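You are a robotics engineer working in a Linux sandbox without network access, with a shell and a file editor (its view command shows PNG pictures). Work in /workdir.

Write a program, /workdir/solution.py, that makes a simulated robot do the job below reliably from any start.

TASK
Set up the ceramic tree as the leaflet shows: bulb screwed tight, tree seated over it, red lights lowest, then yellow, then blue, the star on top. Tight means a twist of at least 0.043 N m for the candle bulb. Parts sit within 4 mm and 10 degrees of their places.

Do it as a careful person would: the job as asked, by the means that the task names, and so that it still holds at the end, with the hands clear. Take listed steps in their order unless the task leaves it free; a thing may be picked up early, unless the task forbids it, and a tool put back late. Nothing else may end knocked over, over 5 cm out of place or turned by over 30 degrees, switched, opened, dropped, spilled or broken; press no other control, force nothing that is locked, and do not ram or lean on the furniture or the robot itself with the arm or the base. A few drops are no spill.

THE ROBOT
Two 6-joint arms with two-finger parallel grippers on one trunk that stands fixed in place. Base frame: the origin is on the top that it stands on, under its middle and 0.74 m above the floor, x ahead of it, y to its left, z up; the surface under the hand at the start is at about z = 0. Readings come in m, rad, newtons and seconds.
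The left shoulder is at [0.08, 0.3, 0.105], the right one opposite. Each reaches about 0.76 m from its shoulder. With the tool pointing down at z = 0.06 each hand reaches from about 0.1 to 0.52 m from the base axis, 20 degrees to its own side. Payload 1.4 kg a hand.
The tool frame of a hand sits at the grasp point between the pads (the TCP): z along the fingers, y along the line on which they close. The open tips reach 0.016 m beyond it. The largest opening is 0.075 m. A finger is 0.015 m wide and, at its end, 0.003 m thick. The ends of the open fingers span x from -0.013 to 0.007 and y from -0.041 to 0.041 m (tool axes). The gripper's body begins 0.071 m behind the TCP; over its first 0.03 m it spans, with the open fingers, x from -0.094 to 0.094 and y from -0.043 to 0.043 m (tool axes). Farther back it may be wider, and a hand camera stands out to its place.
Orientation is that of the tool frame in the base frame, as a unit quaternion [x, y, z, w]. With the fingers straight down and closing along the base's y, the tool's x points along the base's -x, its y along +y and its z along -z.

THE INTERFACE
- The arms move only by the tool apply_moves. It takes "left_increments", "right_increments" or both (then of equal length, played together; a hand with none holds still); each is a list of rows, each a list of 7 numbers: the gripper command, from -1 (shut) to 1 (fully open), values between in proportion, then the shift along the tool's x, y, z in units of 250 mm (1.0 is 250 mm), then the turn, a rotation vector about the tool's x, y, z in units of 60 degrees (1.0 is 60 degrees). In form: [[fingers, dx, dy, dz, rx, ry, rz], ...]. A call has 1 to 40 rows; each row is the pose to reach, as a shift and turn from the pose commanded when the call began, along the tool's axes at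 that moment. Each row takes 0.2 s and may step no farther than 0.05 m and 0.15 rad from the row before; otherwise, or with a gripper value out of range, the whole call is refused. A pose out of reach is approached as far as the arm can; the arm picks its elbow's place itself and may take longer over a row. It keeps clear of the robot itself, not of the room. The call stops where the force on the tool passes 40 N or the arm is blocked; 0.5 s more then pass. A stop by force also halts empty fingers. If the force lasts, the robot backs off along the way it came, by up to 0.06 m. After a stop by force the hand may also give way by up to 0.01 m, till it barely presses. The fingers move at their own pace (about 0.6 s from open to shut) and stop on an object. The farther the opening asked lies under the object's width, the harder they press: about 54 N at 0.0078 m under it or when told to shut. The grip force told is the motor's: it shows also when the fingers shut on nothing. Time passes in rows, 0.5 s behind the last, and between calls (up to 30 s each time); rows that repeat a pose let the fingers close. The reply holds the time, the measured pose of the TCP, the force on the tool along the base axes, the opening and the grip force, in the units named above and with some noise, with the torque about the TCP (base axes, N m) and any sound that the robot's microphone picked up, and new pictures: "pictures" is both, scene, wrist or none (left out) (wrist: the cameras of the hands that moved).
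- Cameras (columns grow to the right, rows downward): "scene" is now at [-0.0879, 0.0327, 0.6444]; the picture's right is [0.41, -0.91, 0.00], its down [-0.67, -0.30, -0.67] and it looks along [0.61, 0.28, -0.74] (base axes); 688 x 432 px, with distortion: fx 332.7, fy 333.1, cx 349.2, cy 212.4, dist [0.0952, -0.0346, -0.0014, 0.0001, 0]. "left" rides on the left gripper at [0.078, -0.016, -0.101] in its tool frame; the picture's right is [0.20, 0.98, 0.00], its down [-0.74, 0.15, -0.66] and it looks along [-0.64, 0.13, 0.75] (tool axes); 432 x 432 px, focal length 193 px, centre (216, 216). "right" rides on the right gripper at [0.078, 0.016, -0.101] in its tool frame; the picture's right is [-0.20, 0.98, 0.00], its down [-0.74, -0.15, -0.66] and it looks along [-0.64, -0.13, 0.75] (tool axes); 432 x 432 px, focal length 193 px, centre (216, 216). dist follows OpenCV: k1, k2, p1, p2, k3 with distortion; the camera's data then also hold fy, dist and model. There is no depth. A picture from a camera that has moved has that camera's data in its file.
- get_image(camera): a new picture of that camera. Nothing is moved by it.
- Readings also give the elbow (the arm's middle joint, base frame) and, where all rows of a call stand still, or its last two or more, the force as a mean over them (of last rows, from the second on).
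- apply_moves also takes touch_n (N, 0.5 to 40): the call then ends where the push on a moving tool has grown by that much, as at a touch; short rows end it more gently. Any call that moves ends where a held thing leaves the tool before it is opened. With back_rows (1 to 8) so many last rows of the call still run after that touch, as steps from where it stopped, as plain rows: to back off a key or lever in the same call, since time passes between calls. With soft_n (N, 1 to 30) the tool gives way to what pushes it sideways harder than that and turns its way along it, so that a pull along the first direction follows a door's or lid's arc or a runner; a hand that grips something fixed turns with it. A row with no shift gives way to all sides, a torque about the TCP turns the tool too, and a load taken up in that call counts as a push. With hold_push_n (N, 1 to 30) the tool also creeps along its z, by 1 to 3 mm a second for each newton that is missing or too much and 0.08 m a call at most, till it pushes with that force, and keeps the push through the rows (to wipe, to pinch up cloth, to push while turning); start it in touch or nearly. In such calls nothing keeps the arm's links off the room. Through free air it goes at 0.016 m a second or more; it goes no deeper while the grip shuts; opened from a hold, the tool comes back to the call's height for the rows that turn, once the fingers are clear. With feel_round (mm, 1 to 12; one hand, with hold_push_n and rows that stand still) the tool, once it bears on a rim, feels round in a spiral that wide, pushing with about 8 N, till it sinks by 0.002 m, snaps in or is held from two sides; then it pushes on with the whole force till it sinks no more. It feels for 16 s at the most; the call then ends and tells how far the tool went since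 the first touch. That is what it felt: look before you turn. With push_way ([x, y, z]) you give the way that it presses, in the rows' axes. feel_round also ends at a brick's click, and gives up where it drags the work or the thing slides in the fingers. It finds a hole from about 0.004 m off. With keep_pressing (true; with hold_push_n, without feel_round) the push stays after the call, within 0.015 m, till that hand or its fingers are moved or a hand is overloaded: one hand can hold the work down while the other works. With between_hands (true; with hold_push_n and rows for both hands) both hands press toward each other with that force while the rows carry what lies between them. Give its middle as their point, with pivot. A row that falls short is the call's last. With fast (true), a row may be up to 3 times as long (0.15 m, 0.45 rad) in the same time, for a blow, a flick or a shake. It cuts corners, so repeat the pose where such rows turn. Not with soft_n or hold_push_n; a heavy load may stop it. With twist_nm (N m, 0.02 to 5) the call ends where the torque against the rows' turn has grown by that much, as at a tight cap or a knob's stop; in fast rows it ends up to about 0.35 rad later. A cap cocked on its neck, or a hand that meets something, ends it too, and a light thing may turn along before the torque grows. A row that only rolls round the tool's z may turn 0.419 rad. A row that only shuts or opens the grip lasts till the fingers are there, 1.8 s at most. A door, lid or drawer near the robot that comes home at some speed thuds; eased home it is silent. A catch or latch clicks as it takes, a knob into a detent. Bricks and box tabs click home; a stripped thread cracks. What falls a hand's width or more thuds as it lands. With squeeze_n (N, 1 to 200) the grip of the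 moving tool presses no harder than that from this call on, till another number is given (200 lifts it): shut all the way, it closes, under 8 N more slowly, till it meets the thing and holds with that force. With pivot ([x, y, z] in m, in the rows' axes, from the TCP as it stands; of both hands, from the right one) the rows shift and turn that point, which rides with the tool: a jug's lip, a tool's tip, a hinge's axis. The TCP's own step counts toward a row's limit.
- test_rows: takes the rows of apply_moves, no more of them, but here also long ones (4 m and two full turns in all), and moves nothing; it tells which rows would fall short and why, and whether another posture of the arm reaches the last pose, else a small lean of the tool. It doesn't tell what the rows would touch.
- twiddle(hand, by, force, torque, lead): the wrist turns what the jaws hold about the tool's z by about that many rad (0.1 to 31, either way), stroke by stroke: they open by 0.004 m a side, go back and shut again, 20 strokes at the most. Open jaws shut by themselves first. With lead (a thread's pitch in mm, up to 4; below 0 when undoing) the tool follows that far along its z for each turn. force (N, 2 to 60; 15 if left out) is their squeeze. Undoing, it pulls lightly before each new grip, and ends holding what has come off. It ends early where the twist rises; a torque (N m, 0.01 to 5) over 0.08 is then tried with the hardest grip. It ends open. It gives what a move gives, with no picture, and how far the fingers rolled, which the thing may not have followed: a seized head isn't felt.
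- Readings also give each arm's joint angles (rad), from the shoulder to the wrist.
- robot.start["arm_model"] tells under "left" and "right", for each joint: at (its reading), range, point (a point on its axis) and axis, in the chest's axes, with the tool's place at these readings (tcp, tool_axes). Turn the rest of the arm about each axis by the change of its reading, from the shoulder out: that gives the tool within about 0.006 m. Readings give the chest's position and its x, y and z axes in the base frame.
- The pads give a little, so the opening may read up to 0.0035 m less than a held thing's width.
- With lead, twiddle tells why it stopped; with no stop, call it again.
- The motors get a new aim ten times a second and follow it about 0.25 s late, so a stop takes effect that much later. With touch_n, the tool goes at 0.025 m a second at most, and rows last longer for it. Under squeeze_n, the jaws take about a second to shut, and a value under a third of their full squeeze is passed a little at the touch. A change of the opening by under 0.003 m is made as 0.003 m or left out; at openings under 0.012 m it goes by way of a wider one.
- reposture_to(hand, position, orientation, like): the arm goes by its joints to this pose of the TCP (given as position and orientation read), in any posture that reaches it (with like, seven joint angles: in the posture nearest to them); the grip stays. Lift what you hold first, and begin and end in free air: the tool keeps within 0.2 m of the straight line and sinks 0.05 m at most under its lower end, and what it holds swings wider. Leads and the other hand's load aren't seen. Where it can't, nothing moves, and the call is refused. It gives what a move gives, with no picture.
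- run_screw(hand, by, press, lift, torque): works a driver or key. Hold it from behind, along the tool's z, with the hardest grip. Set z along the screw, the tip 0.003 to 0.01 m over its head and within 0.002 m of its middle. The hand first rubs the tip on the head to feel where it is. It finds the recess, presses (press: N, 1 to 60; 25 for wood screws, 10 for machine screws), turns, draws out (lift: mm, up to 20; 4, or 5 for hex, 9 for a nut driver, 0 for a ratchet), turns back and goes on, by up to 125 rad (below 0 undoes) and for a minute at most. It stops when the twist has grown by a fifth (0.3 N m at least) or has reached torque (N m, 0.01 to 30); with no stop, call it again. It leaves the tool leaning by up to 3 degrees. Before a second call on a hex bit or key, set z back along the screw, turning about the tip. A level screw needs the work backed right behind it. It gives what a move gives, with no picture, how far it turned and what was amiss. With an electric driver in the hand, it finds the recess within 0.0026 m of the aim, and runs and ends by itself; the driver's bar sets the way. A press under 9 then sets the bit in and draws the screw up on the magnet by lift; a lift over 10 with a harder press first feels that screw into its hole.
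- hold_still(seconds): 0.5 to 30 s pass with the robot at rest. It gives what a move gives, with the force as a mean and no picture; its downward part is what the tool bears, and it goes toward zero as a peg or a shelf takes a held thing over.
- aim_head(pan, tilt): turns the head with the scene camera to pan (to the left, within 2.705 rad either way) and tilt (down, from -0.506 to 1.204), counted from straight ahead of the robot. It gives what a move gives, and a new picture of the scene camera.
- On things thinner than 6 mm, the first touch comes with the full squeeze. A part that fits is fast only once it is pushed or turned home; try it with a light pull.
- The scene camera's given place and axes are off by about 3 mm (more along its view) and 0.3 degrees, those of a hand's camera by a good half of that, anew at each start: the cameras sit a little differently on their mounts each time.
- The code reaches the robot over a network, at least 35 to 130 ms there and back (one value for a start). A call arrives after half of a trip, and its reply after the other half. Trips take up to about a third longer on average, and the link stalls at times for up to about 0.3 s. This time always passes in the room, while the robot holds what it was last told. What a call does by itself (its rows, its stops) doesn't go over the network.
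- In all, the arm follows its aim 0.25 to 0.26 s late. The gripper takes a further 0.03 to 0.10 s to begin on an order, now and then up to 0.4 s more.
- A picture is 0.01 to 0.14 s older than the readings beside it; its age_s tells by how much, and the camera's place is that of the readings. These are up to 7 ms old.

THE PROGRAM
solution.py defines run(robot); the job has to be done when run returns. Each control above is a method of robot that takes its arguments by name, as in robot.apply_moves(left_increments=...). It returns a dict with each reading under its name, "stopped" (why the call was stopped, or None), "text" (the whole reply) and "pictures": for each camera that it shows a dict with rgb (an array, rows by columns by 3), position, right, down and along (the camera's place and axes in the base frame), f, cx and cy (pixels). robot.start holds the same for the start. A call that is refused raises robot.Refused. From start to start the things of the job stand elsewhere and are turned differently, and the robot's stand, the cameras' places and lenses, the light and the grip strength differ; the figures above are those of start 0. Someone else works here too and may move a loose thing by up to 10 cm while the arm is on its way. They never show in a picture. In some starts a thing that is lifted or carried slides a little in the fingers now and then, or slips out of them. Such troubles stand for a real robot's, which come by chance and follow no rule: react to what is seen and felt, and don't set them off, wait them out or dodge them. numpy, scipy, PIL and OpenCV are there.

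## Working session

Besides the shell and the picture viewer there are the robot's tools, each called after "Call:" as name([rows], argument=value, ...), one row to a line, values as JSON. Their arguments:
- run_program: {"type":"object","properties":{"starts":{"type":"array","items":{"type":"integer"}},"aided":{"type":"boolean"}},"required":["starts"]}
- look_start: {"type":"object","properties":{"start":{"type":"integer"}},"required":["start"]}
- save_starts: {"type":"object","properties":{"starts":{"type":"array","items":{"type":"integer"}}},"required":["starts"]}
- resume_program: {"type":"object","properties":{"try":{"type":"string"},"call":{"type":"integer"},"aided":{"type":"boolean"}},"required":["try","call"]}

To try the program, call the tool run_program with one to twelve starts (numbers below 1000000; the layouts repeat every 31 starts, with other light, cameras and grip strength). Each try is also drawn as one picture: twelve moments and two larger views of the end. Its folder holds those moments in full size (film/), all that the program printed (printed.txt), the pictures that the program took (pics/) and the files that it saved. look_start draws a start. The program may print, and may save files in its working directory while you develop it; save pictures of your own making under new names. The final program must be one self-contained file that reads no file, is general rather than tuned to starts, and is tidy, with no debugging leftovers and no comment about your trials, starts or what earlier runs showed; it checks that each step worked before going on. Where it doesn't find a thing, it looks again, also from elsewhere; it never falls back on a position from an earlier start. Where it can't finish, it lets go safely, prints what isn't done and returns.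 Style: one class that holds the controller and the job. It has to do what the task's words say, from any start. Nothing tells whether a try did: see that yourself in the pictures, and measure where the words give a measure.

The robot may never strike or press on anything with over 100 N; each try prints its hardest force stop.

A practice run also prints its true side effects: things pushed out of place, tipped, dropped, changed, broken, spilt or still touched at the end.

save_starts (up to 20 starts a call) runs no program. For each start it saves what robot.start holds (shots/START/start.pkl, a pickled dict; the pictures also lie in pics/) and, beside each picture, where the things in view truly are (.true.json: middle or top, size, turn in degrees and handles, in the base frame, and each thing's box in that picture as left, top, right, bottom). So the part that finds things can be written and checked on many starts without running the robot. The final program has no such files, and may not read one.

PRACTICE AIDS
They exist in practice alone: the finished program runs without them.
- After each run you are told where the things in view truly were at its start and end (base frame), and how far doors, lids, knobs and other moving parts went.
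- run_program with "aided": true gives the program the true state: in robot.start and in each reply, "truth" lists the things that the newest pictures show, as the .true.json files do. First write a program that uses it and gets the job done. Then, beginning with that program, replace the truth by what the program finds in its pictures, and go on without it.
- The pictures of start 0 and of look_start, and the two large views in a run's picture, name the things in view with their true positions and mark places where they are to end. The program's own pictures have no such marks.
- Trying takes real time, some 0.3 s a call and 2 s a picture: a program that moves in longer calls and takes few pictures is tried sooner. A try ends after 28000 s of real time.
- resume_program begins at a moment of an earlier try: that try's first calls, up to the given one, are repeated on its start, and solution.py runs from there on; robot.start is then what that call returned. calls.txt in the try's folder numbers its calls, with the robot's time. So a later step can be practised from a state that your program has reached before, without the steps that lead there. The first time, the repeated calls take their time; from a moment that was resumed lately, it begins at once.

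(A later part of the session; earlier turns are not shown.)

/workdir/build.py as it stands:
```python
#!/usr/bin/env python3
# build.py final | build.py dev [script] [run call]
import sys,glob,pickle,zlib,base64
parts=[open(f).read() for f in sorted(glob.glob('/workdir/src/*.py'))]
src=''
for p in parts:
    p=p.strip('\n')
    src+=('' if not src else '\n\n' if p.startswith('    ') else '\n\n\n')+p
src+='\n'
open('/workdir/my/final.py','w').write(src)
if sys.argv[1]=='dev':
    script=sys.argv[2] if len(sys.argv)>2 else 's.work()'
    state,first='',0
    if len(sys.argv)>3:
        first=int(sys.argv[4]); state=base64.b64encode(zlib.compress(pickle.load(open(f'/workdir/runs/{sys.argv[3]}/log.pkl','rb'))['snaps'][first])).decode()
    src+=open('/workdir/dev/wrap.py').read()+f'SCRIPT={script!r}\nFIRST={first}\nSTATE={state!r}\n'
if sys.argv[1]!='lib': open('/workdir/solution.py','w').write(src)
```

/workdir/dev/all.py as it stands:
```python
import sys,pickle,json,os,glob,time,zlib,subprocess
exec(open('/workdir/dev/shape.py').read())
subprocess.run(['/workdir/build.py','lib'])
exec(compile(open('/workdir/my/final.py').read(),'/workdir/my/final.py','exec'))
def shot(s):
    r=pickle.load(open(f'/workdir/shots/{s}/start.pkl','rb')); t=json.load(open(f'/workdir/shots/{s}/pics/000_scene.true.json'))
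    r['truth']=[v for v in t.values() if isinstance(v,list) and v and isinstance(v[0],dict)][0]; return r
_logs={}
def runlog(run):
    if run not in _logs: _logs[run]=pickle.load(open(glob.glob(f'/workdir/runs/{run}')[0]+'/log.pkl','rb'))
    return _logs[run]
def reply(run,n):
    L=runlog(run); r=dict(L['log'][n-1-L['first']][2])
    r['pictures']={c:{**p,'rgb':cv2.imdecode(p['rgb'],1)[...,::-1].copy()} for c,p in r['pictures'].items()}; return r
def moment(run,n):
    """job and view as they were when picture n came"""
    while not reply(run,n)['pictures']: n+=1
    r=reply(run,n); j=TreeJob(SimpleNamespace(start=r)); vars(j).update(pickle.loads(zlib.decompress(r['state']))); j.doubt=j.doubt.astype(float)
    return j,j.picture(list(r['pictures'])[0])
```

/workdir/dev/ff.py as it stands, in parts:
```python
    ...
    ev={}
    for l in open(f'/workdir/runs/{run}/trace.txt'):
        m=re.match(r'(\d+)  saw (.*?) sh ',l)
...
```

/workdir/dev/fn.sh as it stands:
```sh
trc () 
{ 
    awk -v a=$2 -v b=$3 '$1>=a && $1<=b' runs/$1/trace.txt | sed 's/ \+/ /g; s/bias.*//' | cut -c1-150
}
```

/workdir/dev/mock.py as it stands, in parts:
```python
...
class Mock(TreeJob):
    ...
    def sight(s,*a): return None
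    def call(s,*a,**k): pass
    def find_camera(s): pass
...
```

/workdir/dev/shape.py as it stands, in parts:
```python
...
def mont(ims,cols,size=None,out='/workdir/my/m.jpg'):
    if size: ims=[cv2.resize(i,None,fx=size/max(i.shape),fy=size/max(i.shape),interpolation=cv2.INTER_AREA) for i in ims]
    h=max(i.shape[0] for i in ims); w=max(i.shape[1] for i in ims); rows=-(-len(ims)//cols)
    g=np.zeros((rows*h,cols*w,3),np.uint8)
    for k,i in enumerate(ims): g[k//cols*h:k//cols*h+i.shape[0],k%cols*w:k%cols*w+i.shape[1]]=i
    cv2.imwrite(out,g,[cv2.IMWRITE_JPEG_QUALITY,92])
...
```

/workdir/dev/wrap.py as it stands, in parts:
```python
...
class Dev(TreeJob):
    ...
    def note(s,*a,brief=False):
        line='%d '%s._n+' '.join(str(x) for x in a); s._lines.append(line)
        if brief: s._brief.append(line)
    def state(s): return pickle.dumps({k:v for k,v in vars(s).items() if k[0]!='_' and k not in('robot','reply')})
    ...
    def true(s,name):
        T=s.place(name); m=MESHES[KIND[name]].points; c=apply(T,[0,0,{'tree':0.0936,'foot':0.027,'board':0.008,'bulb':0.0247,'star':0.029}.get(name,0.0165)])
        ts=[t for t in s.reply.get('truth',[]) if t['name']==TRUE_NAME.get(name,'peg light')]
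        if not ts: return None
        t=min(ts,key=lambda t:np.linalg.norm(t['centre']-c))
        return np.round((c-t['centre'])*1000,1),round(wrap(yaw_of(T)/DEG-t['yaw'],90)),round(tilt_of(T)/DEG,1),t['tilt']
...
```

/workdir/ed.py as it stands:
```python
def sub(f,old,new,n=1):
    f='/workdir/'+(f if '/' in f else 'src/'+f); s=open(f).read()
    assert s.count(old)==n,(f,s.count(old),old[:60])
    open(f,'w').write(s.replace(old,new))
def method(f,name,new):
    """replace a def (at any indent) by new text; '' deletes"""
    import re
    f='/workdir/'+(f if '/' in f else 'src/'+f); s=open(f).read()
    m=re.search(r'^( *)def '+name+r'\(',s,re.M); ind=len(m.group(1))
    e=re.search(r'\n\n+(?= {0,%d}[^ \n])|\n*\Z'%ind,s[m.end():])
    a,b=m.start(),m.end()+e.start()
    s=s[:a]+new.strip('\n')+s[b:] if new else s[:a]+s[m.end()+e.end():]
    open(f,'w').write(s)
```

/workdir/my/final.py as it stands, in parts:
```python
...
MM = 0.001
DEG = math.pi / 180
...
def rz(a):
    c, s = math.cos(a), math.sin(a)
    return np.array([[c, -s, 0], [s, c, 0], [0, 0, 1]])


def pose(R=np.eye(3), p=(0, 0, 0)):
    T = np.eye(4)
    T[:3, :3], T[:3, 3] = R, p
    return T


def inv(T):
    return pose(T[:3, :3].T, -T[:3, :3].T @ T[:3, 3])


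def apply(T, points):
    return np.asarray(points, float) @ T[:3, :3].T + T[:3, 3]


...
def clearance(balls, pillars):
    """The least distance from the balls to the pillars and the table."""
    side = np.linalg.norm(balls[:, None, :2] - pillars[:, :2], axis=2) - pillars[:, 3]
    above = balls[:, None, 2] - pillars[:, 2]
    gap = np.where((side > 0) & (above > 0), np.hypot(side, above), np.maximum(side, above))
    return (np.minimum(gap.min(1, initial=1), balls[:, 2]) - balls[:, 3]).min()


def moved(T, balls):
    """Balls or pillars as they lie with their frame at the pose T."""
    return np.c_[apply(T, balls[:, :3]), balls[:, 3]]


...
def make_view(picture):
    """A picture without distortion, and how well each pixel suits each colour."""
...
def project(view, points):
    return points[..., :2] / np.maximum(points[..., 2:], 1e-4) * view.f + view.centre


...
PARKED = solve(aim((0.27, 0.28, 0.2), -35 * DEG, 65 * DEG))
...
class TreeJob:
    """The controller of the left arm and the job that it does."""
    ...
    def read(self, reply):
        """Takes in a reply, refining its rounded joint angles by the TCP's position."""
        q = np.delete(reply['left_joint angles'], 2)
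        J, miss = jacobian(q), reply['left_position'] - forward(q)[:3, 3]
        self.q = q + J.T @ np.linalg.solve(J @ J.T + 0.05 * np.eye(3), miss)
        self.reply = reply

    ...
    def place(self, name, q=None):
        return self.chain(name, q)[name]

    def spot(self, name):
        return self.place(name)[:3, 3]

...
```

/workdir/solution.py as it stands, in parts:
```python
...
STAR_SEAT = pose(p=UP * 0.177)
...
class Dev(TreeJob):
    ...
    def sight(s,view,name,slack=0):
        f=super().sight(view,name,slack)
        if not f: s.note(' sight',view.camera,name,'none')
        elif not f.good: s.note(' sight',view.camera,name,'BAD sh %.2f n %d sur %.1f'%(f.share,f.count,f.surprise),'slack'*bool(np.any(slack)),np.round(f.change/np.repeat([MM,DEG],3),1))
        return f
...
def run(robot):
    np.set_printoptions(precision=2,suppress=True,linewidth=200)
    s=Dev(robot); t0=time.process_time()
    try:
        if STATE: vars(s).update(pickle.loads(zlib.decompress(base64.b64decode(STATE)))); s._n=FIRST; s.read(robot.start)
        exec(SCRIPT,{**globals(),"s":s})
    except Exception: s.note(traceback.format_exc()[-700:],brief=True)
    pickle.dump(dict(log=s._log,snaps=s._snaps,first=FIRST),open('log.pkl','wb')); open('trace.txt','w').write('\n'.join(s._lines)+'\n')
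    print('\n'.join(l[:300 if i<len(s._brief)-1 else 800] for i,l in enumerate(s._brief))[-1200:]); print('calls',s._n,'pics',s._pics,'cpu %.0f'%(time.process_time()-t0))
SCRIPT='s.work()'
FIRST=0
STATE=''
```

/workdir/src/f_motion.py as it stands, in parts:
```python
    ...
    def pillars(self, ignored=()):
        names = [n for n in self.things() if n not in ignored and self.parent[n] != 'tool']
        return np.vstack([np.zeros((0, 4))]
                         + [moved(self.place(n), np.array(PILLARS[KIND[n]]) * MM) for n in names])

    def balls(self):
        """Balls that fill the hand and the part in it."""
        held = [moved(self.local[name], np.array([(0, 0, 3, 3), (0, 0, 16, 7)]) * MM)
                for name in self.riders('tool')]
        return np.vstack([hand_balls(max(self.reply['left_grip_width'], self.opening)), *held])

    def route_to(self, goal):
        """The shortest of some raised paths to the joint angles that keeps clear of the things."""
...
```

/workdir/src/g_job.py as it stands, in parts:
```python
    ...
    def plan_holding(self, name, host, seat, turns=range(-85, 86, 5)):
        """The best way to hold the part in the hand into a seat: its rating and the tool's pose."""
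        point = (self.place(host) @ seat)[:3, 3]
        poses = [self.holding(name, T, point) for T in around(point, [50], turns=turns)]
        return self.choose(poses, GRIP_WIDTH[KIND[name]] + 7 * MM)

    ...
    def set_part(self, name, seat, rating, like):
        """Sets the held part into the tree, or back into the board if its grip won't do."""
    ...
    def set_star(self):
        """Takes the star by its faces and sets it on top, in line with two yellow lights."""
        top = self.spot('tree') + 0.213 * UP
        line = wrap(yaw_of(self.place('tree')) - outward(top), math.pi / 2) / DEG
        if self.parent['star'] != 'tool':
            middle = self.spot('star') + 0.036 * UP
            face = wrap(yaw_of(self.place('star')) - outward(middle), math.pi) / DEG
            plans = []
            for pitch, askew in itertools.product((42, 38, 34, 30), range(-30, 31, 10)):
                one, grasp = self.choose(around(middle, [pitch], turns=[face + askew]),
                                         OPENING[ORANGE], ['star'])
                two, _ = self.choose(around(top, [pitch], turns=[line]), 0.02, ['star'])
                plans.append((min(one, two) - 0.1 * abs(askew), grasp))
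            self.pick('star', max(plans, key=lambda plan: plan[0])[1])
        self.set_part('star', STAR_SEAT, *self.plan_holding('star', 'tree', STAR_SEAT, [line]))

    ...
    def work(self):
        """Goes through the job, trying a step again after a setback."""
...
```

```bash
cd /workdir; tail -4 dev/wrap.py; cat >> dev/wrap.py <<'E'
    def undone(s):
        return [] if hasattr(s,'_short') and len(s.seats)>2 else super().undone()
    def finish(s):
        s._skip=1; s.work()
    def survey(s):
        if not vars(s).pop('_skip',0): TreeJob.survey(s)
    def sight(s,view,name,slack=0):
        f=super().sight(view,name,slack)
        if not f: s.note(' sight',view.camera,name,'none')
        elif not f.good: s.note(' sight',view.camera,name,'BAD sh %.2f n %d sur %.1f'%(f.share,f.count,f.surprise),'slack'*bool(np.any(slack)),np.round(f.change/np.repeat([MM,DEG],3),1))
        return f
    def believe(s,f):
        super().believe(f)
        if hasattr(f,'share'): s.note(' saw',f.name,'sh %.2f n %d sur %.1f'%(f.share,f.count,f.surprise),'SLACK'*bool(np.any(f.slack)),np.round(f.change/np.repeat([MM,DEG],3),1),'at',np.round(s.spot(f.name)*1000,1),'err',*(s.true(f.name) or ()))
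def traced(name):
    g=getattr(Dev,name)
    def f(s,*a,**k):
        if name in STEPS: s._snaps.setdefault(s._n,s.state())
        s.note('>',name,*[x for x in a if isinstance(x,(str,int))],'t=%.0f'%s.reply['time'])
        try: return g(s,*a,**k)
        except RuntimeError as e:
            if not hasattr(e,'told'): e.told=1; s.note('SETBACK',name,e); print(s._n,name,end=' ')
            raise
    setattr(Dev,name,f)
STEPS=[n for n in 'fetch_foot fetch_tree set_bulb screw_bulb seat_tree set_light turn_tree set_star recover wind_up retrieve'.split() if hasattr(TreeJob,n)]
for _n in STEPS+[n for n in 'survey close_in shut let_go drag pick insert travel put_back'.split() if hasattr(TreeJob,n)]: traced(_n)
def run(robot):
    np.set_printoptions(precision=2,suppress=True,linewidth=200)
    s=Dev(robot); t0=time.process_time()
    try:
        if STATE: vars(s).update(pickle.loads(zlib.decompress(base64.b64decode(STATE)))); s._n=FIRST; s.read(robot.start)
        else: s.find_camera()
        exec(SCRIPT,{**globals(),"s":s})
    except Exception: s.note(traceback.format_exc()[-700:],brief=True)
    pickle.dump(dict(log=s._log,snaps=s._snaps,first=FIRST),open('log.pkl','wb')); open('trace.txt','w').write('\n'.join(s._lines)+'\n')
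    print('\n'.join(l[:300 if i<len(s._brief)-1 else 800] for i,l in enumerate(s._brief))[-1200:]); print('calls',s._n,'pics',s._pics,'cpu %.0f'%(time.process_time()-t0))
E
sed -i 's/^    def call(s,\*a,\*\*k): pass/&\n    def seek(s,*a): return True/' dev/mock.py
(python3 dev/mock.py 0 1 2 3 4 5 6 7 8 9 10 11 12 13 14 > /tmp/m1 & sleep 2; python3 dev/mock.py 15 16 17 18 19 20 21 22 23 24 25 57 27 28 29 30 >/tmp/m2; wait) 2>&1 | tail -5; cat /tmp/m1 /tmp/m2 | grep -v "is set up" | sed 's/ \+/ /g; s/screw[^ ]* //g' | cut -c1-220
```

```text
        s._short=1; s.work()
    def screw_bulb(s):
        if not hasattr(s,'_short'): return TreeJob.screw_bulb(s)
        s.let_go(0.036); s.back_off(0.06); s.seats['bulb']=BULB_SEAT
0 r2/46 r1/46 T-71 r1/42 y4/46 y4/46 y2/50 T-71 y2/42 b3/50 b3/46 b2/42 T72 b2/42 star0,42 392 221 21s
1 r4/42 r1/42 T-71 r2/46 y4/46 y4/46 y2/54 T54 y2/50 b4/50 b4/50 b2/42 b1/42 star0,42 374 210 21s
2 r4/42 r1/42 T-71 r3/42 y4/46 y4/46 y2/50 T72 y2/54 b3/50 b3/46 b2/42 T-71 b2/42 star0,42 392 221 20s
3 r4/42 r1/42 T-72 r2/46 y4/46 y4/46 y2/42 T71 y2/42 b3/50 b2/42 b2/42 T-72 b2/46 star0,38 390 219 20s
4 r4/42 T71 r4/42 T72 r3/42 y4/46 y4/46 y2/54 T-71 y2/50 b4/50 b3/46 b1/46 b0/42 star0,42 391 220 21s
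5 r2/42 r1/42 T-72 r1/42 y4/46 y4/46 y2/54 T-71 y2/54 b3/50 b2/46 b2/46 T72 b2/42 star0,42 389 218 20s
6 r2/46 r1/42 T-72 r1/42 y4/46 y4/46 y2/50 T-71 y2/42 b3/50 b3/46 b2/42 T72 b2/42 star0,42 390 219 21s
7 r3/46 r1/42 T72 r1/42 y4/46 y4/46 y2/50 T54 y2/50 b4/50 b3/50 b2/42 b1/42 star0,42 376 212 20s
8 r4/42 r1/42 T-72 r1/46 y4/46 y4/46 y2/42 y0/46 b3/50 b2/42 b2/42 T-71 b2/42 star0,42 378 214 20s
9 r4/42 r0/42 T-71 r4/46 y4/46 y4/46 y2/54 T72 y2/54 b3/46 b3/50 b2/42 b1/42 star0,42 376 212 20s
10 r4/42 r1/42 T-72 r2/46 y4/46 y4/46 y1/42 T54 y2/42 b3/50 b3/50 b2/42 b1/42 star0,42 377 213 20s
11 r4/42 r0/42 T-71 r4/46 y4/46 y4/46 y2/54 T72 y2/54 b3/46 b3/50 b2/42 b1/42 star0,42 375 211 20s
12 r4/46 r1/42 T-72 r1/46 y4/46 y4/46 y1/50 T-54 y2/50 b4/50 b4/50 b2/42 b1/42 star0,42 375 211 20s
13 r3/46 r1/42 T-72 r1/42 y4/46 y4/46 y2/46 T-71 y2/42 b3/50 b2/42 b2/42 T72 b2/42 star0,42 391 220 20s
14 r4/46 r1/42 T-72 r1/46 y4/46 y4/46 y1/50 T-53 y2/46 b4/50 b4/50 b2/42 b1/42 star0,42 375 211 20s
15 r3/46 r1/42 T-72 r1/46 y4/46 y4/46 y2/50 T-54 y2/50 b3/50 b3/50 b2/42 b1/42 star0,42 376 212 20s
16 r3/46 r1/42 T-72 r1/46 y4/46 y4/46 y2/50 T-54 y2/54 b3/50 b3/50 b1/42 b1/42 star0,42 374 210 20s
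17 r3/46 r1/42 T-72 r1/42 y4/46 y4/46 y2/50 T-54 y2/50 b4/50 b4/50 b2/42 b1/42 star0,42 374 210 20s
18 r3/46 r1/46 T-71 r1/42 y4/46 y4/46 y2/50 T-71 y2/54 b3/50 b3/46 b2/42 T72 b2/42 star0,42 390 219 21s
19 r4/42 r1/42 T-72 r2/46 y4/46 y4/46 y1/50 T54 y2/50 b4/50 b4/50 b2/42 b1/42 star0,42 374 210 20s
20 r3/46 r1/42 T-71 r1/42 y4/46 y4/46 y2/54 T-71 y2/54 b3/50 b2/46 b2/42 T72 b2/42 star0,42 392 221 22s
21 r2/42 r1/42 T-71 r1/42 y4/46 y4/46 y2/42 T-71 y2/46 b3/50 b3/46 b2/42 T72 b2/46 star0,42 393 222 22s
22 r1/46 r1/46 T-72 r1/42 y4/46 y4/46 y2/50 T-71 y2/46 b3/50 b3/46 b2/42 b1/42 star0,42 377 213 20s
23 r4/42 r1/42 T-72 r3/42 y4/46 y4/46 y2/50 T72 y2/42 b3/50 b3/46 b2/42 T-72 b2/42 star0,42 390 219 21s
24 r4/42 T-71 r4/42 T-71 r3/42 y4/46 y4/46 y2/42 T72 y2/50 b4/50 b3/46 b1/42 T-71 b2/42 star0,42 408 230 21s
25 r4/46 r1/42 T-72 r1/46 y4/46 y4/46 y2/46 y1/46 b3/50 b2/42 b2/42 T71 b1/50 star0,42 376 212 20s
57 r4/42 r1/42 T-71 r2/46 y4/46 y4/46 y2/50 T54 y2/54 b3/50 b3/50 b1/42 b1/42 star0,42 375 211 21s
27 r4/42 T-71 r4/42 T-71 r2/42 y4/46 y4/46 y2/54 T72 y2/50 b4/50 b2/46 b2/42 T-71 b1/42 star0,42 405 227 21s
28 r4/42 r1/42 T-72 r2/46 y4/46 y4/46 y2/50 T54 y2/50 b4/50 b3/50 b2/42 b1/42 star-9,42 374 210 20s
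29 r4/42 r1/42 T-71 r3/46 y4/46 y4/46 y2/42 T72 y2/50 b3/50 b3/46 b2/42 T-71 b2/46 star0,42 390 219 19s
30 r4/46 r1/42 T-72 r1/46 y4/46 y4/46 y1/46 y1/46 b3/50 b2/42 b2/42 T72 b2/42 star0,42 375 211 18s
```

```bash
cd /workdir; python3 - <<'E'
from ed import *
sub('g_job.py',"        self.set_part('star', STAR_SEAT, *self.plan_holding('star', 'tree', STAR_SEAT, [line]))","""        plan = self.plan_holding('star', 'tree', STAR_SEAT, [line - 90, line, line + 90])
        self.set_part('star', STAR_SEAT, *plan)""")
E
./build.py dev && python3 -c "import ast;ast.parse(open('/workdir/solution.py').read())"; df -h /workdir | tail -1
```

```text
/dev/vda        252G  3.3G   78G   5% /
```

Call:
run_program(starts=[0,11,18,21,22,23,24,25,27,28,29,30], aided=true)

```text
start 0: the program ran to its end; ended at 1416 s after 782 calls; force stops 0; side effects: none; picture: runs/022_start0/film.png
truly, at the start (base frame, m): tree foot middle [0.579, 0.053, 0.027], turned 175.0 degrees; glazed tree middle [0.783, 0.114, 0.094], turned 148.0 degrees; peg light middle [0.412, 0.188, 0.022], turned -159.0 degrees; peg light middle [0.389, 0.136, 0.022], turned -159.0 degrees; peg light middle [0.367, 0.084, 0.022], turned -159.0 degrees; peg light middle [0.3, 0.144, 0.022], turned -159.0 degrees; peg light middle [0.441, 0.114, 0.022], turned -159.0 degrees; peg light middle [0.375, 0.173, 0.022], turned -159.0 degrees; peg light middle [0.352, 0.122, 0.022], turned -159.0 degrees; peg light middle [0.33, 0.07, 0.022], turned -159.0 degrees; peg light middle [0.427, 0.151, 0.022], turned -159.0 degrees; peg light middle [0.404, 0.099, 0.022], turned -159.0 degrees; peg light middle [0.338, 0.159, 0.022], turned -159.0 degrees; peg light middle [0.315, 0.107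, 0.022], turned -159.0 degrees; tree star middle [0.286, 0.058, 0.035], turned -159.0 degrees; candle bulb middle [0.262, 0.118, 0.029], turned -159.0 degrees
truly, at the end (base frame, m): tree foot middle [0.396, -0.023, 0.027], turned 83.0 degrees; glazed tree middle [0.396, -0.023, 0.122], turned 83.0 degrees; peg light middle [0.349, 0.036, 0.056], turned 157.0 degrees; peg light middle [0.442, -0.081, 0.056], turned 66.0 degrees; peg light middle [0.454, 0.024, 0.056], turned 109.0 degrees; peg light middle [0.337, -0.069, 0.056], turned -97.0 degrees; peg light middle [0.403, 0.037, 0.101], turned 134.0 degrees; peg light middle [0.336, -0.016, 0.101], turned -100.0 degrees; peg light middle [0.389, -0.082, 0.101], turned -52.0 degrees; peg light middle [0.483, -0.046, 0.006], turned -165.0 degrees; peg light middle [0.368, 0.013, 0.144], turned 166.0 degrees; peg light middle [0.361, -0.051, 0.144], turned 178.0 degrees; peg light middle [0.431, 0.005, 0.144], turned 115.0 degrees; tree star middle [0.356, -0.094, 0.015], turned 51.0 degrees; tree leaflet middle [0.47, -0.217, 0.133], turned 169.0 degrees; peg light board middle [0.346, 0.121, 0.008], turned -158.0 degrees
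184 travel Setback: the tree has moved.
The tree is set up.
782 TEXT ['heard: thud']
calls 782 pics 232 cpu 51

start 11: the program ran to its end; ended at 1468 s after 820 calls; force stops 0; side effects: none; picture: runs/022_start11/film.png
truly, at the start (base frame, m): tree foot middle [0.572, 0.062, 0.027], turned 175.0 degrees; glazed tree middle [0.757, 0.077, 0.094], turned -156.0 degrees; peg light middle [0.411, 0.112, 0.022], turned 176.0 degrees; peg light middle [0.368, 0.075, 0.022], turned 176.0 degrees; peg light middle [0.325, 0.038, 0.022], turned 176.0 degrees; peg light middle [0.291, 0.121, 0.022], turned 176.0 degrees; peg light middle [0.405, 0.032, 0.022], turned 176.0 degrees; peg light middle [0.371, 0.115, 0.022], turned 176.0 degrees; peg light middle [0.328, 0.078, 0.022], turned 176.0 degrees; peg light middle [0.285, 0.041, 0.022], turned 176.0 degrees; peg light middle [0.408, 0.072, 0.022], turned 176.0 degrees; peg light middle [0.365, 0.035, 0.022], turned 176.0 degrees; peg light middle [0.331, 0.118, 0.022], turned 176.0 degrees; peg light middle [0.288, 0.081, 0.022], turned 176.0 degrees; tree star middle [0.24, 0.05, 0.035], turned 176.0 degrees; candle bulb middle [0.246, 0.115, 0.029], turned 176.0 degrees
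truly, at the end (base frame, m): tree foot middle [0.517, 0.171, 0.027], turned -108.0 degrees; glazed tree middle [0.517, 0.171, 0.122], turned -110.0 degrees; peg light middle [0.485, 0.239, 0.056], turned 136.0 degrees; peg light middle [0.548, 0.102, 0.056], turned -34.0 degrees; peg light middle [0.448, 0.14, 0.056], turned -100.0 degrees; peg light middle [0.538, 0.227, 0.101], turned 100.0 degrees; peg light middle [0.496, 0.114, 0.101], turned -150.0 degrees; peg light middle [0.46, 0.192, 0.101], turned 82.0 degrees; peg light middle [0.535, 0.13, 0.144], turned -127.0 degrees; peg light middle [0.498, 0.211, 0.144], turned 160.0 degrees; peg light middle [0.557, 0.19, 0.144], turned 142.0 degrees; peg light middle [0.475, 0.152, 0.144], turned -114.0 degrees; tree star middle [0.517, 0.171, 0.234], turned 160.0 degrees; tree leaflet middle [0.494, -0.224, 0.133], turned -161.0 degrees; peg light board middle [0.321, 0.079, 0.008], turned 175.0 degrees
6 close_in Setback: the foot is not seen where it should be.
The tree is set up.

calls 820 pics 236 cpu 50

start 18: the program ran to its end; ended at 1399 s after 777 calls; force stops 0; side effects: none; picture: runs/022_start18/film.png
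truly, at the start (base frame, m): tree foot middle [0.574, 0.042, 0.027], turned 179.0 degrees; glazed tree middle [0.754, 0.122, 0.094], turned 176.0 degrees; peg light middle [0.418, 0.213, 0.022], turned -167.0 degrees; peg light middle [0.388, 0.165, 0.022], turned -167.0 degrees; peg light middle [0.358, 0.117, 0.022], turned -167.0 degrees; peg light middle [0.301, 0.186, 0.022], turned -167.0 degrees; peg light middle [0.436, 0.135, 0.022], turned -167.0 degrees; peg light middle [0.379, 0.204, 0.022], turned -167.0 degrees; peg light middle [0.349, 0.156, 0.022], turned -167.0 degrees; peg light middle [0.319, 0.108, 0.022], turned -167.0 degrees; peg light middle [0.427, 0.174, 0.022], turned -167.0 degrees; peg light middle [0.397, 0.126, 0.022], turned -167.0 degrees; peg light middle [0.34, 0.195, 0.022], turned -167.0 degrees; peg light middle [0.31, 0.147, 0.022], turned -167.0 degrees; tree star middle [0.274, 0.103, 0.035], turned -167.0 degrees; candle bulb middle [0.259, 0.166, 0.029], turned -167.0 degrees
truly, at the end (base frame, m): tree foot middle [0.438, 0.017, 0.027], turned -122.0 degrees; glazed tree middle [0.438, 0.017, 0.122], turned -124.0 degrees; peg light middle [0.453, -0.057, 0.056], turned -57.0 degrees; peg light middle [0.424, 0.091, 0.056], turned 143.0 degrees; peg light middle [0.364, 0.002, 0.056], turned -127.0 degrees; peg light middle [0.472, 0.067, 0.101], turned 92.0 degrees; peg light middle [0.388, 0.051, 0.101], turned 98.0 degrees; peg light middle [0.405, -0.033, 0.101], turned -163.0 degrees; peg light middle [0.488, -0.017, 0.101], turned 135.0 degrees; peg light middle [0.482, 0.026, 0.144], turned 118.0 degrees; peg light middle [0.394, 0.008, 0.144], turned -141.0 degrees; peg light middle [0.447, -0.027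, 0.144], turned -136.0 degrees; peg light middle [0.43, 0.061, 0.144], turned 147.0 degrees; tree star middle [0.438, 0.017, 0.234], turned 140.0 degrees; peg light board middle [0.343, 0.155, 0.008], turned -167.0 degrees; tree leaflet middle [0.653, -0.234, 0.133], turned -164.0 degrees
The tree is set up.

calls 777 pics 231 cpu 52

start 21: the program ran to its end; ended at 1385 s after 779 calls; force stops 0; side effects: none; picture: runs/022_start21/film.png
truly, at the start (base frame, m): tree foot middle [0.577, 0.03, 0.027], turned 172.0 degrees; glazed tree middle [0.77, -0.037, 0.094], turned -173.0 degrees; peg light middle [0.412, 0.169, 0.022], turned -162.0 degrees; peg light middle [0.387, 0.119, 0.022], turned -162.0 degrees; peg light middle [0.362, 0.068, 0.022], turned -162.0 degrees; peg light middle [0.299, 0.132, 0.022], turned -162.0 degrees; peg light middle [0.438, 0.094, 0.022], turned -162.0 degrees; peg light middle [0.374, 0.157, 0.022], turned -162.0 degrees; peg light middle [0.349, 0.106, 0.022], turned -162.0 degrees; peg light middle [0.324, 0.056, 0.022], turned -162.0 degrees; peg light middle [0.425, 0.132, 0.022], turned -162.0 degrees; peg light middle [0.4, 0.081, 0.022], turned -162.0 degrees; peg light middle [0.336, 0.144, 0.022], turned -162.0 degrees; peg light middle [0.311, 0.094, 0.022], turned -162.0 degrees; tree star middle [0.28, 0.046, 0.035], turned -162.0 degrees; candle bulb middle [0.259, 0.108, 0.029], turned -162.0 degrees
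truly, at the end (base frame, m): tree foot middle [0.513, 0.213, 0.027], turned -101.0 degrees; glazed tree middle [0.513, 0.213, 0.122], turned -103.0 degrees; peg light middle [0.45, 0.173, 0.056], turned -91.0 degrees; peg light middle [0.553, 0.15, 0.056], turned -18.0 degrees; peg light middle [0.473, 0.276, 0.056], turned 177.0 degrees; peg light middle [0.527, 0.272, 0.101], turned 124.0 degrees; peg light middle [0.455, 0.227, 0.101], turned -156.0 degrees; peg light middle [0.5, 0.155, 0.101], turned -132.0 degrees; peg light middle [0.475, 0.189, 0.144], turned -106.0 degrees; peg light middle [0.538, 0.175, 0.144], turned -94.0 degrees; peg light middle [0.552, 0.237, 0.144], turned 165.0 degrees; peg light middle [0.49, 0.251, 0.144], turned -168.0 degrees; tree star middle [0.514, 0.213, 0.234], turned 167.0 degrees; tree leaflet middle [0.587, -0.285, 0.133], turned 172.0 degrees; peg light board middle [0.342, 0.105, 0.008], turned -161.0 degrees
The tree is set up.

calls 779 pics 233 cpu 51

start 22: the program ran to its end; ended at 1319 s after 740 calls; force stops 0; side effects: none; picture: runs/022_start22/film.png
truly, at the start (base frame, m): tree foot middle [0.574, 0.051, 0.027], turned -155.0 degrees; glazed tree middle [0.779, -0.056, 0.094], turned -178.0 degrees; peg light middle [0.412, 0.045, 0.022], turned 164.0 degrees; peg light middle [0.363, 0.018, 0.022], turned 164.0 degrees; peg light middle [0.313, -0.01, 0.022], turned 164.0 degrees; peg light middle [0.297, 0.078, 0.022], turned 164.0 degrees; peg light middle [0.39, -0.032, 0.022], turned 164.0 degrees; peg light middle [0.374, 0.056, 0.022], turned 164.0 degrees; peg light middle [0.325, 0.029, 0.022], turned 164.0 degrees; peg light middle [0.275, 0.001, 0.022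], turned 164.0 degrees; peg light middle [0.401, 0.007, 0.022], turned 164.0 degrees; peg light middle [0.352, -0.021, 0.022], turned 164.0 degrees; peg light middle [0.336, 0.067, 0.022], turned 164.0 degrees; peg light middle [0.286, 0.04, 0.022], turned 164.0 degrees; tree star middle [0.233, 0.019, 0.035], turned 164.0 degrees; candle bulb middle [0.251, 0.081, 0.029], turned 164.0 degrees
truly, at the end (base frame, m): tree foot middle [0.498, 0.139, 0.027], turned -20.0 degrees; glazed tree middle [0.498, 0.139, 0.122], turned -19.0 degrees; peg light middle [0.43, 0.105, 0.056], turned -113.0 degrees; peg light middle [0.464, 0.206, 0.056], turned -160.0 degrees; peg light middle [0.531, 0.072, 0.056], turned -41.0 degrees; peg light middle [0.479, 0.082, 0.101], turned -73.0 degrees; peg light middle [0.516, 0.195, 0.101], turned -173.0 degrees; peg light middle [0.44, 0.157, 0.101], turned 177.0 degrees; peg light middle [0.538, 0.159, 0.144], turned 133.0 degrees; peg light middle [0.478, 0.179, 0.144], turned 156.0 degrees; peg light middle [0.518, 0.099, 0.144], turned -126.0 degrees; peg light middle [0.457, 0.119, 0.144], turned -126.0 degrees; tree star middle [0.497, 0.139, 0.234], turned 161.0 degrees; tree leaflet middle [0.581, -0.272, 0.133], turned -175.0 degrees; peg light board middle [0.319, 0.031, 0.008], turned 164.0 degrees
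The tree is set up.

calls 740 pics 222 cpu 51

start 23: the program ran to its end; ended at 1376 s after 754 calls; force stops 0; side effects: none; picture: runs/022_start23/film.png
truly, at the start (base frame, m): tree foot middle [0.587, 0.06, 0.027], turned -179.0 degrees; glazed tree middle [0.765, 0.054, 0.094], turned 175.0 degrees; peg light middle [0.445, 0.085, 0.022], turned 174.0 degrees; peg light middle [0.401, 0.05, 0.022], turned 174.0 degrees; peg light middle [0.357, 0.015, 0.022], turned 174.0 degrees; peg light middle [0.326, 0.099, 0.022], turned 174.0 degrees; peg light middle [0.437, 0.006, 0.022], turned 174.0 degrees; peg light middle [0.406, 0.09, 0.022], turned 174.0 degrees; peg light middle [0.361, 0.054, 0.022], turned 174.0 degrees; peg light middle [0.317, 0.019, 0.022], turned 174.0 degrees; peg light middle [0.441, 0.046, 0.022], turned 174.0 degrees; peg light middle [0.397, 0.01, 0.022], turned 174.0 degrees; peg light middle [0.366, 0.094, 0.022], turned 174.0 degrees; peg light middle [0.322, 0.059, 0.022], turned 174.0 degrees; tree star middle [0.273, 0.029, 0.035], turned 174.0 degrees; candle bulb middle [0.28, 0.094, 0.029], turned 174.0 degrees
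truly, at the end (base frame, m): tree foot middle [0.508, 0.193, 0.027], turned 172.0 degrees; glazed tree middle [0.508, 0.193, 0.122], turned 174.0 degrees; peg light middle [0.45, 0.146, 0.056], turned -100.0 degrees; peg light middle [0.461, 0.251, 0.056], turned 156.0 degrees; peg light middle [0.448, 0.199, 0.101], turned -145.0 degrees; peg light middle [0.515, 0.253, 0.101], turned -162.0 degrees; peg light middle [0.502, 0.133, 0.101], turned 14.0 degrees; peg light middle [0.537, 0.158, 0.144], turned -114.0 degrees; peg light middle [0.48, 0.228, 0.144], turned 165.0 degrees; peg light middle [0.543, 0.221, 0.144], turned 158.0 degrees; peg light middle [0.473, 0.165, 0.144], turned -109.0 degrees; tree star middle [0.508, 0.193, 0.234], turned 174.0 degrees; peg light board middle [0.355, 0.056, 0.008], turned 174.0 degrees; tree leaflet middle [0.6, -0.213, 0.133], turned 176.0 degrees
6 close_in Setback: the foot is not seen where it should be.
The tree is set up.

calls 754 pics 225 cpu 49

start 24: the program ran to its end; ended at 1378 s after 791 calls; force stops 0; side effects: none; picture: runs/022_start24/film.png
truly, at the start (base frame, m): tree foot middle [0.572, 0.004, 0.027], turned 160.0 degrees; glazed tree middle [0.768, -0.001, 0.094], turned -161.0 degrees; peg light middle [0.417, 0.069, 0.022], turned -179.0 degrees; peg light middle [0.377, 0.028, 0.022], turned -179.0 degrees; peg light middle [0.338, -0.012, 0.022], turned -179.0 degrees; peg light middle [0.297, 0.067, 0.022], turned -179.0 degrees; peg light middle [0.418, -0.011, 0.022], turned -179.0 degrees; peg light middle [0.377, 0.068, 0.022], turned -179.0 degrees; peg light middle [0.337, 0.028, 0.022], turned -179.0 degrees; peg light middle [0.298, -0.012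, 0.022], turned -179.0 degrees; peg light middle [0.417, 0.029, 0.022], turned -179.0 degrees; peg light middle [0.378, -0.012, 0.022], turned -179.0 degrees; peg light middle [0.337, 0.068, 0.022], turned -179.0 degrees; peg light middle [0.297, 0.027, 0.022], turned -179.0 degrees; tree star middle [0.253, -0.008, 0.035], turned -179.0 degrees; candle bulb middle [0.252, 0.057, 0.029], turned -179.0 degrees
truly, at the end (base frame, m): tree foot middle [0.504, 0.146, 0.027], turned -63.0 degrees; glazed tree middle [0.504, 0.146, 0.122], turned -61.0 degrees; peg light middle [0.483, 0.074, 0.056], turned -65.0 degrees; peg light middle [0.431, 0.168, 0.056], turned -147.0 degrees; peg light middle [0.475, 0.199, 0.101], turned 159.0 degrees; peg light middle [0.556, 0.176, 0.101], turned 146.0 degrees; peg light middle [0.533, 0.094, 0.101], turned -24.0 degrees; peg light middle [0.451, 0.117, 0.101], turned -140.0 degrees; peg light middle [0.547, 0.134, 0.144], turned -52.0 degrees; peg light middle [0.491, 0.103, 0.144], turned -60.0 degrees; peg light middle [0.517, 0.19, 0.144], turned -153.0 degrees; peg light middle [0.46, 0.159, 0.144], turned -135.0 degrees; tree star middle [0.504, 0.146, 0.234], turned 119.0 degrees; tree leaflet middle [0.589, -0.278, 0.133], turned 159.0 degrees; peg light board middle [0.331, 0.029, 0.008], turned -180.0 degrees
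The tree is set up.

calls 791 pics 237 cpu 50

start 25: the program ran to its end; ended at 1298 s after 730 calls; force stops 0; side effects: none; picture: runs/022_start25/film.png
truly, at the start (base frame, m): tree foot middle [0.583, 0.028, 0.027], turned -174.0 degrees; glazed tree middle [0.75, -0.051, 0.094], turned 175.0 degrees; peg light middle [0.435, -0.024, 0.022], turned 155.0 degrees; peg light middle [0.382, -0.043, 0.022], turned 155.0 degrees; peg light middle [0.329, -0.062, 0.022], turned 155.0 degrees; peg light middle [0.326, 0.027, 0.022], turned 155.0 degrees; peg light middle [0.401, -0.096, 0.022], turned 155.0 degrees; peg light middle [0.399, -0.007, 0.022], turned 155.0 degrees; peg light middle [0.346, -0.026, 0.022], turned 155.0 degrees; peg light middle [0.292, -0.045, 0.022], turned 155.0 degrees; peg light middle [0.418, -0.06, 0.022], turned 155.0 degrees; peg light middle [0.365, -0.079, 0.022], turned 155.0 degrees; peg light middle [0.363, 0.01, 0.022], turned 155.0 degrees; peg light middle [0.309, -0.009, 0.022], turned 155.0 degrees; tree star middle [0.254, -0.022, 0.035], turned 155.0 degrees; candle bulb middle [0.281, 0.037, 0.029], turned 155.0 degrees
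truly, at the end (base frame, m): tree foot middle [0.492, 0.127, 0.027], turned 60.0 degrees; glazed tree middle [0.492, 0.127, 0.122], turned 58.0 degrees; peg light middle [0.509, 0.053, 0.056], turned -4.0 degrees; peg light middle [0.419, 0.11, 0.056], turned -174.0 degrees; peg light middle [0.475, 0.2, 0.056], turned 129.0 degrees; peg light middle [0.524, 0.178, 0.101], turned 102.0 degrees; peg light middle [0.441, 0.159, 0.101], turned 168.0 degrees; peg light middle [0.46, 0.076, 0.101], turned -177.0 degrees; peg light middle [0.502, 0.083, 0.144], turned -148.0 degrees; peg light middle [0.482, 0.171, 0.144], turned 129.0 degrees; peg light middle [0.448, 0.117, 0.144], turned -152.0 degrees; peg light middle [0.536, 0.137, 0.144], turned 128.0 degrees; tree star middle [0.492, 0.127, 0.234], turned 148.0 degrees; peg light board middle [0.339, -0.023, 0.008], turned 155.0 degrees; tree leaflet middle [0.683, -0.256, 0.133], turned -175.0 degrees
The tree is set up.

calls 730 pics 224 cpu 50

start 27: the program ran to its end; ended at 1481 s after 821 calls; force stops 0; side effects: none; picture: runs/022_start27/film.png
truly, at the start (base frame, m): tree foot middle [0.578, 0.005, 0.027], turned 159.0 degrees; glazed tree middle [0.764, 0.077, 0.094], turned 167.0 degrees; peg light middle [0.42, 0.043, 0.022], turned 180.0 degrees; peg light middle [0.38, 0.004, 0.022], turned 180.0 degrees; peg light middle [0.34, -0.036, 0.022], turned 180.0 degrees; peg light middle [0.3, 0.044, 0.022], turned 180.0 degrees; peg light middle [0.42, -0.037, 0.022], turned 180.0 degrees; peg light middle [0.38, 0.044, 0.022], turned 180.0 degrees; peg light middle [0.34, 0.004, 0.022], turned 180.0 degrees; peg light middle [0.3, -0.036, 0.022], turned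 180.0 degrees; peg light middle [0.42, 0.003, 0.022], turned 180.0 degrees; peg light middle [0.38, -0.036, 0.022], turned 180.0 degrees; peg light middle [0.34, 0.044, 0.022], turned 180.0 degrees; peg light middle [0.3, 0.004, 0.022], turned 180.0 degrees; tree star middle [0.255, -0.03, 0.035], turned 180.0 degrees; candle bulb middle [0.255, 0.035, 0.029], turned 180.0 degrees
truly, at the end (base frame, m): tree foot middle [0.498, 0.13, 0.027], turned 105.0 degrees; glazed tree middle [0.498, 0.13, 0.122], turned 103.0 degrees; peg light middle [0.434, 0.17, 0.056], turned -175.0 degrees; peg light middle [0.457, 0.066, 0.056], turned -80.0 degrees; peg light middle [0.439, 0.117, 0.101], turned -124.0 degrees; peg light middle [0.485, 0.189, 0.101], turned 144.0 degrees; peg light middle [0.511, 0.071, 0.101], turned -110.0 degrees; peg light middle [0.536, 0.106, 0.144], turned 87.0 degrees; peg light middle [0.459, 0.154, 0.144], turned -167.0 degrees; peg light middle [0.474, 0.092, 0.144], turned -159.0 degrees; peg light middle [0.522, 0.168, 0.144], turned 110.0 degrees; tree star middle [0.497, 0.13, 0.234], turned -167.0 degrees; tree leaflet middle [0.607, -0.242, 0.133], turned 175.0 degrees; peg light board middle [0.334, 0.004, 0.008], turned 179.0 degrees
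The tree is set up.

calls 821 pics 230 cpu 49

start 28: the program ran to its end; ended at 1359 s after 772 calls; force stops 0; side effects: none; picture: runs/022_start28/film.png
truly, at the start (base frame, m): tree foot middle [0.571, 0.007, 0.027], turned -179.0 degrees; glazed tree middle [0.762, 0.091, 0.094], turned -152.0 degrees; peg light middle [0.396, 0.049, 0.022], turned -159.0 degrees; peg light middle [0.373, -0.003, 0.022], turned -159.0 degrees; peg light middle [0.35, -0.055, 0.022], turned -159.0 degrees; peg light middle [0.284, 0.006, 0.022], turned -159.0 degrees; peg light middle [0.425, -0.026, 0.022], turned -159.0 degrees; peg light middle [0.359, 0.034, 0.022], turned -159.0 degrees; peg light middle [0.336, -0.017, 0.022], turned -159.0 degrees; peg light middle [0.313, -0.069, 0.022], turned -159.0 degrees; peg light middle [0.41, 0.011, 0.022], turned -159.0 degrees; peg light middle [0.387, -0.04, 0.022], turned -159.0 degrees; peg light middle [0.321, 0.02, 0.022], turned -159.0 degrees; peg light middle [0.298, -0.032, 0.022], turned -159.0 degrees; tree star middle [0.269, -0.081, 0.035], turned -159.0 degrees; candle bulb middle [0.246, -0.02, 0.029], turned -159.0 degrees
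truly, at the end (base frame, m): tree foot middle [0.496, 0.117, 0.027], turned 101.0 degrees; glazed tree middle [0.496, 0.117, 0.122], turned 98.0 degrees; peg light middle [0.435, 0.163, 0.056], turned -166.0 degrees; peg light middle [0.451, 0.057, 0.056], turned -55.0 degrees; peg light middle [0.436, 0.109, 0.101], turned -109.0 degrees; peg light middle [0.487, 0.177, 0.101], turned 174.0 degrees; peg light middle [0.504, 0.058, 0.101], turned -49.0 degrees; peg light middle [0.459, 0.144, 0.144], turned -159.0 degrees; peg light middle [0.532, 0.09, 0.144], turned 111.0 degrees; peg light middle [0.469, 0.081, 0.144], turned -138.0 degrees; peg light middle [0.523, 0.153, 0.144], turned 135.0 degrees; tree star middle [0.496, 0.117, 0.234], turned -171.0 degrees; tree leaflet middle [0.545, -0.279, 0.133], turned -168.0 degrees; peg light board middle [0.33, -0.019, 0.008], turned -159.0 degrees
The tree is set up.

calls 772 pics 225 cpu 49

start 29: the program ran to its end; ended at 1403 s after 803 calls; force stops 0; side effects: none; picture: runs/022_start29/film.png
truly, at the start (base frame, m): tree foot middle [0.593, 0.071, 0.027], turned 178.0 degrees; glazed tree middle [0.756, 0.096, 0.094], turned -178.0 degrees; peg light middle [0.394, 0.108, 0.022], turned -172.0 degrees; peg light middle [0.36, 0.063, 0.022], turned -172.0 degrees; peg light middle [0.327, 0.017, 0.022], turned -172.0 degrees; peg light middle [0.275, 0.091, 0.022], turned -172.0 degrees; peg light middle [0.406, 0.029, 0.022], turned -172.0 degrees; peg light middle [0.354, 0.102, 0.022], turned -172.0 degrees; peg light middle [0.321, 0.057, 0.022], turned -172.0 degrees; peg light middle [0.287, 0.012, 0.022], turned -172.0 degrees; peg light middle [0.4, 0.069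, 0.022], turned -172.0 degrees; peg light middle [0.366, 0.023, 0.022], turned -172.0 degrees; peg light middle [0.315, 0.097, 0.022], turned -172.0 degrees; peg light middle [0.281, 0.051, 0.022], turned -172.0 degrees; tree star middle [0.242, 0.01, 0.035], turned -172.0 degrees; candle bulb middle [0.232, 0.074, 0.029], turned -172.0 degrees
truly, at the end (base frame, m): tree foot middle [0.511, 0.148, 0.027], turned -59.0 degrees; glazed tree middle [0.511, 0.148, 0.122], turned -56.0 degrees; peg light middle [0.496, 0.074, 0.056], turned -35.0 degrees; peg light middle [0.437, 0.163, 0.056], turned -142.0 degrees; peg light middle [0.477, 0.198, 0.101], turned 177.0 degrees; peg light middle [0.561, 0.181, 0.101], turned 151.0 degrees; peg light middle [0.46, 0.114, 0.101], turned -173.0 degrees; peg light middle [0.544, 0.098, 0.101], turned -20.0 degrees; peg light middle [0.466, 0.157, 0.144], turned -138.0 degrees; peg light middle [0.555, 0.139, 0.144], turned -41.0 degrees; peg light middle [0.519, 0.192, 0.144], turned -147.0 degrees; peg light middle [0.502, 0.104, 0.144], turned -45.0 degrees; tree star middle [0.511, 0.148, 0.234], turned 124.0 degrees; tree leaflet middle [0.582, -0.249, 0.133], turned 170.0 degrees; peg light board middle [0.314, 0.057, 0.008], turned -172.0 degrees
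The tree is set up.

calls 803 pics 235 cpu 50

start 30: the program ran to its end; ended at 1392 s after 781 calls; force stops 0; side effects: none; picture: runs/022_start30/film.png
truly, at the start (base frame, m): tree foot middle [0.553, 0.001, 0.027], turned -177.0 degrees; glazed tree middle [0.739, -0.02, 0.094], turned -144.0 degrees; peg light middle [0.431, -0.004, 0.022], turned 180.0 degrees; peg light middle [0.391, -0.044, 0.022], turned 180.0 degrees; peg light middle [0.351, -0.083, 0.022], turned 180.0 degrees; peg light middle [0.311, -0.003, 0.022], turned 180.0 degrees; peg light middle [0.431, -0.084, 0.022], turned 180.0 degrees; peg light middle [0.391, -0.004, 0.022], turned 180.0 degrees; peg light middle [0.351, -0.043, 0.022], turned 180.0 degrees; peg light middle [0.311, -0.083, 0.022], turned 180.0 degrees; peg light middle [0.431, -0.044, 0.022], turned 180.0 degrees; peg light middle [0.391, -0.084, 0.022], turned 180.0 degrees; peg light middle [0.351, -0.003, 0.022], turned 180.0 degrees; peg light middle [0.311, -0.043, 0.022], turned 180.0 degrees; tree star middle [0.266, -0.078, 0.035], turned 180.0 degrees; candle bulb middle [0.266, -0.013, 0.029], turned 180.0 degrees
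truly, at the end (base frame, m): tree foot middle [0.479, 0.105, 0.027], turned 158.0 degrees; glazed tree middle [0.479, 0.105, 0.122], turned 160.0 degrees; peg light middle [0.447, 0.173, 0.056], turned 160.0 degrees; peg light middle [0.512, 0.037, 0.056], turned -31.0 degrees; peg light middle [0.411, 0.072, 0.056], turned -98.0 degrees; peg light middle [0.459, 0.048, 0.101], turned -65.0 degrees; peg light middle [0.5, 0.161, 0.101], turned -160.0 degrees; peg light middle [0.422, 0.125, 0.101], turned -81.0 degrees; peg light middle [0.52, 0.124, 0.144], turned 147.0 degrees; peg light middle [0.46, 0.145, 0.144], turned 171.0 degrees; peg light middle [0.439, 0.085, 0.144], turned -109.0 degrees; peg light middle [0.499, 0.064, 0.144], turned -100.0 degrees; tree star middle [0.479, 0.104, 0.234], turned 161.0 degrees; tree leaflet middle [0.591, -0.253, 0.133], turned -175.0 degrees; peg light board middle [0.344, -0.041, 0.008], turned 179.0 degrees
The tree is set up.

calls 781 pics 223 cpu 48
```

```bash
cd /workdir; . dev/fn.sh; trc 022_start0 776 783 | sed 's/\[.*\] at/at/' | cut -c1-110; cat > /tmp/a.py <<'E'
exec(open('/workdir/dev/all.py').read())
j,v=moment('022_start0',781)
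path=j.route_to(PARKED); balls,p=j.balls(),j.pillars()
for q in [j.q]+path[:24:2]: print(q,j.place('tool',q)[:3,3]*1000,'%.0f'%(1000*clearance(moved(j.place('tool',q),balls),p)))
print(j.spot('tree'))
E
python3 /tmp/a.py
```

```text
776 move 6 by [-0.7 -0.2 -5. ] err [-0.8 -0.2 -1.2] 
777 saw tree sh 0.72 n 519 sur 0.9 at [392.3 -22.7 27.9] err [-4.5 -0.6 -0.5] 0 0.1 0
777 saw star sh 0.76 n 51 sur 1.2 at [392.9 -22.6 205.1] err [-4.3 -0.5 0.1] 0 0.4 1
777 > let_go t=1405
778 move 3 by [0. 0. 0.] err [-0.2 -0. 0.1] 
780 move 9 by [-13.8 2.2 31.6] err [ 0. -1.2 -3.2] 
781 saw tree sh 0.70 n 465 sur 0.7 at [392.3 -22.7 27.9] err [-4.5 -0.6 -0.5] 0 0.1 0
781 saw star sh 0.83 n 134 sur 1.1 at [392.6 -22.5 204.2] err [-4.5 -0.6 -0.8] 3 0.3 0
781 > wind_up t=1412
781 > travel t=1412
782 TEXT ['heard: thud']
782 move 17 by [-111.1 303.5 -83. ] err [-1.2 -0.1 -1.4] 
[0.94 0.37 0.91 1.16 2.13 0.58] [377.87 -19.81 273.91] 6
[0.88 0.32 0.96 1.17 2.08 0.51] [382.01   5.28 271.4 ] 10
[0.77 0.23 1.07 1.19 1.99 0.38] [384.67  54.52 265.86] 57
[0.67 0.15 1.18 1.21 1.89 0.25] [380.33 101.36 259.48] 95
[0.56 0.06 1.29 1.23 1.8  0.11] [369.77 144.57 252.13] 129
[ 0.45 -0.03  1.4   1.25  1.71 -0.02] [353.99 183.13 243.7 ] 162
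[ 0.34 -0.12  1.51  1.26  1.61 -0.15] [334.1  216.24 234.11] 189
[ 0.23 -0.2   1.62  1.28  1.52 -0.29] [311.34 243.36 223.34] 198
[ 0.12 -0.29  1.72  1.3   1.42 -0.42] [287.   264.21 211.39] 195
[ 0.01 -0.38  1.83  1.32  1.33 -0.55] [262.39 278.78 198.36] 182
[ 0.39 -0.02  0.03]
```

```bash
cd /workdir; cat > dev/leaf.py <<'E'
exec(open('/workdir/dev/all.py').read())
LEAF={0:(.47,-.217,169),11:(.494,-.224,-161),18:(.653,-.234,-164),21:(.587,-.285,172),22:(.581,-.272,-175),23:(.6,-.213,176),24:(.589,-.278,159),25:(.683,-.256,-175),27:(.607,-.242,175),28:(.545,-.279,-168),29:(.582,-.249,170),30:(.591,-.253,-175)}
LT={k:pose(rz(a*DEG),(x,y,0)) for k,(x,y,a) in LEAF.items()}
E
cat > /tmp/a.py <<'E'
exec(open('/workdir/dev/leaf.py').read())
ims=[]
def ov(v,C,T):
    P=lambda p:project(v,apply(inv(C)@T,np.array(p)*MM))
    uv=P([(x,y,z) for x in(-210,210) for y in(-96,96) for z in(0,265)]); a=np.maximum(uv.min(0)-5,0).astype(int); b=np.minimum(uv.max(0)+5,v.rgb.shape[1::-1]).astype(int)
    sc=500/max(b-a); im=cv2.resize((255*(v.rgb[a[1]:b[1],a[0]:b[0],::-1].clip(0,255)/255)**0.8).astype(np.uint8),None,fx=sc,fy=sc,interpolation=cv2.INTER_CUBIC)
    for poly,c in (([(-210,-96.5,0),(210,-96.5,0),(210,37.5,265),(-210,37.5,265)],(255,0,255)),([(-210,-96.5,0),(210,-96.5,0),(210,96.5,0),(-210,96.5,0)],(255,255,0))):
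        cv2.polylines(im,[np.int32((P(poly)-a+0.5)*sc)],True,c,1)
    return im
for s in (21,24,29,30):
    v=make_view(shot(s)['pictures']['scene']); ims.append(ov(v,v.told,LT[s]))
for s in (0,23):
    j,v=moment(f'022_start{s}',3); ims.append(ov(v,j.place('left'),LT[s]))
mont(ims,3,500)
E
python3 /tmp/a.py
```

```text
(no output)
```

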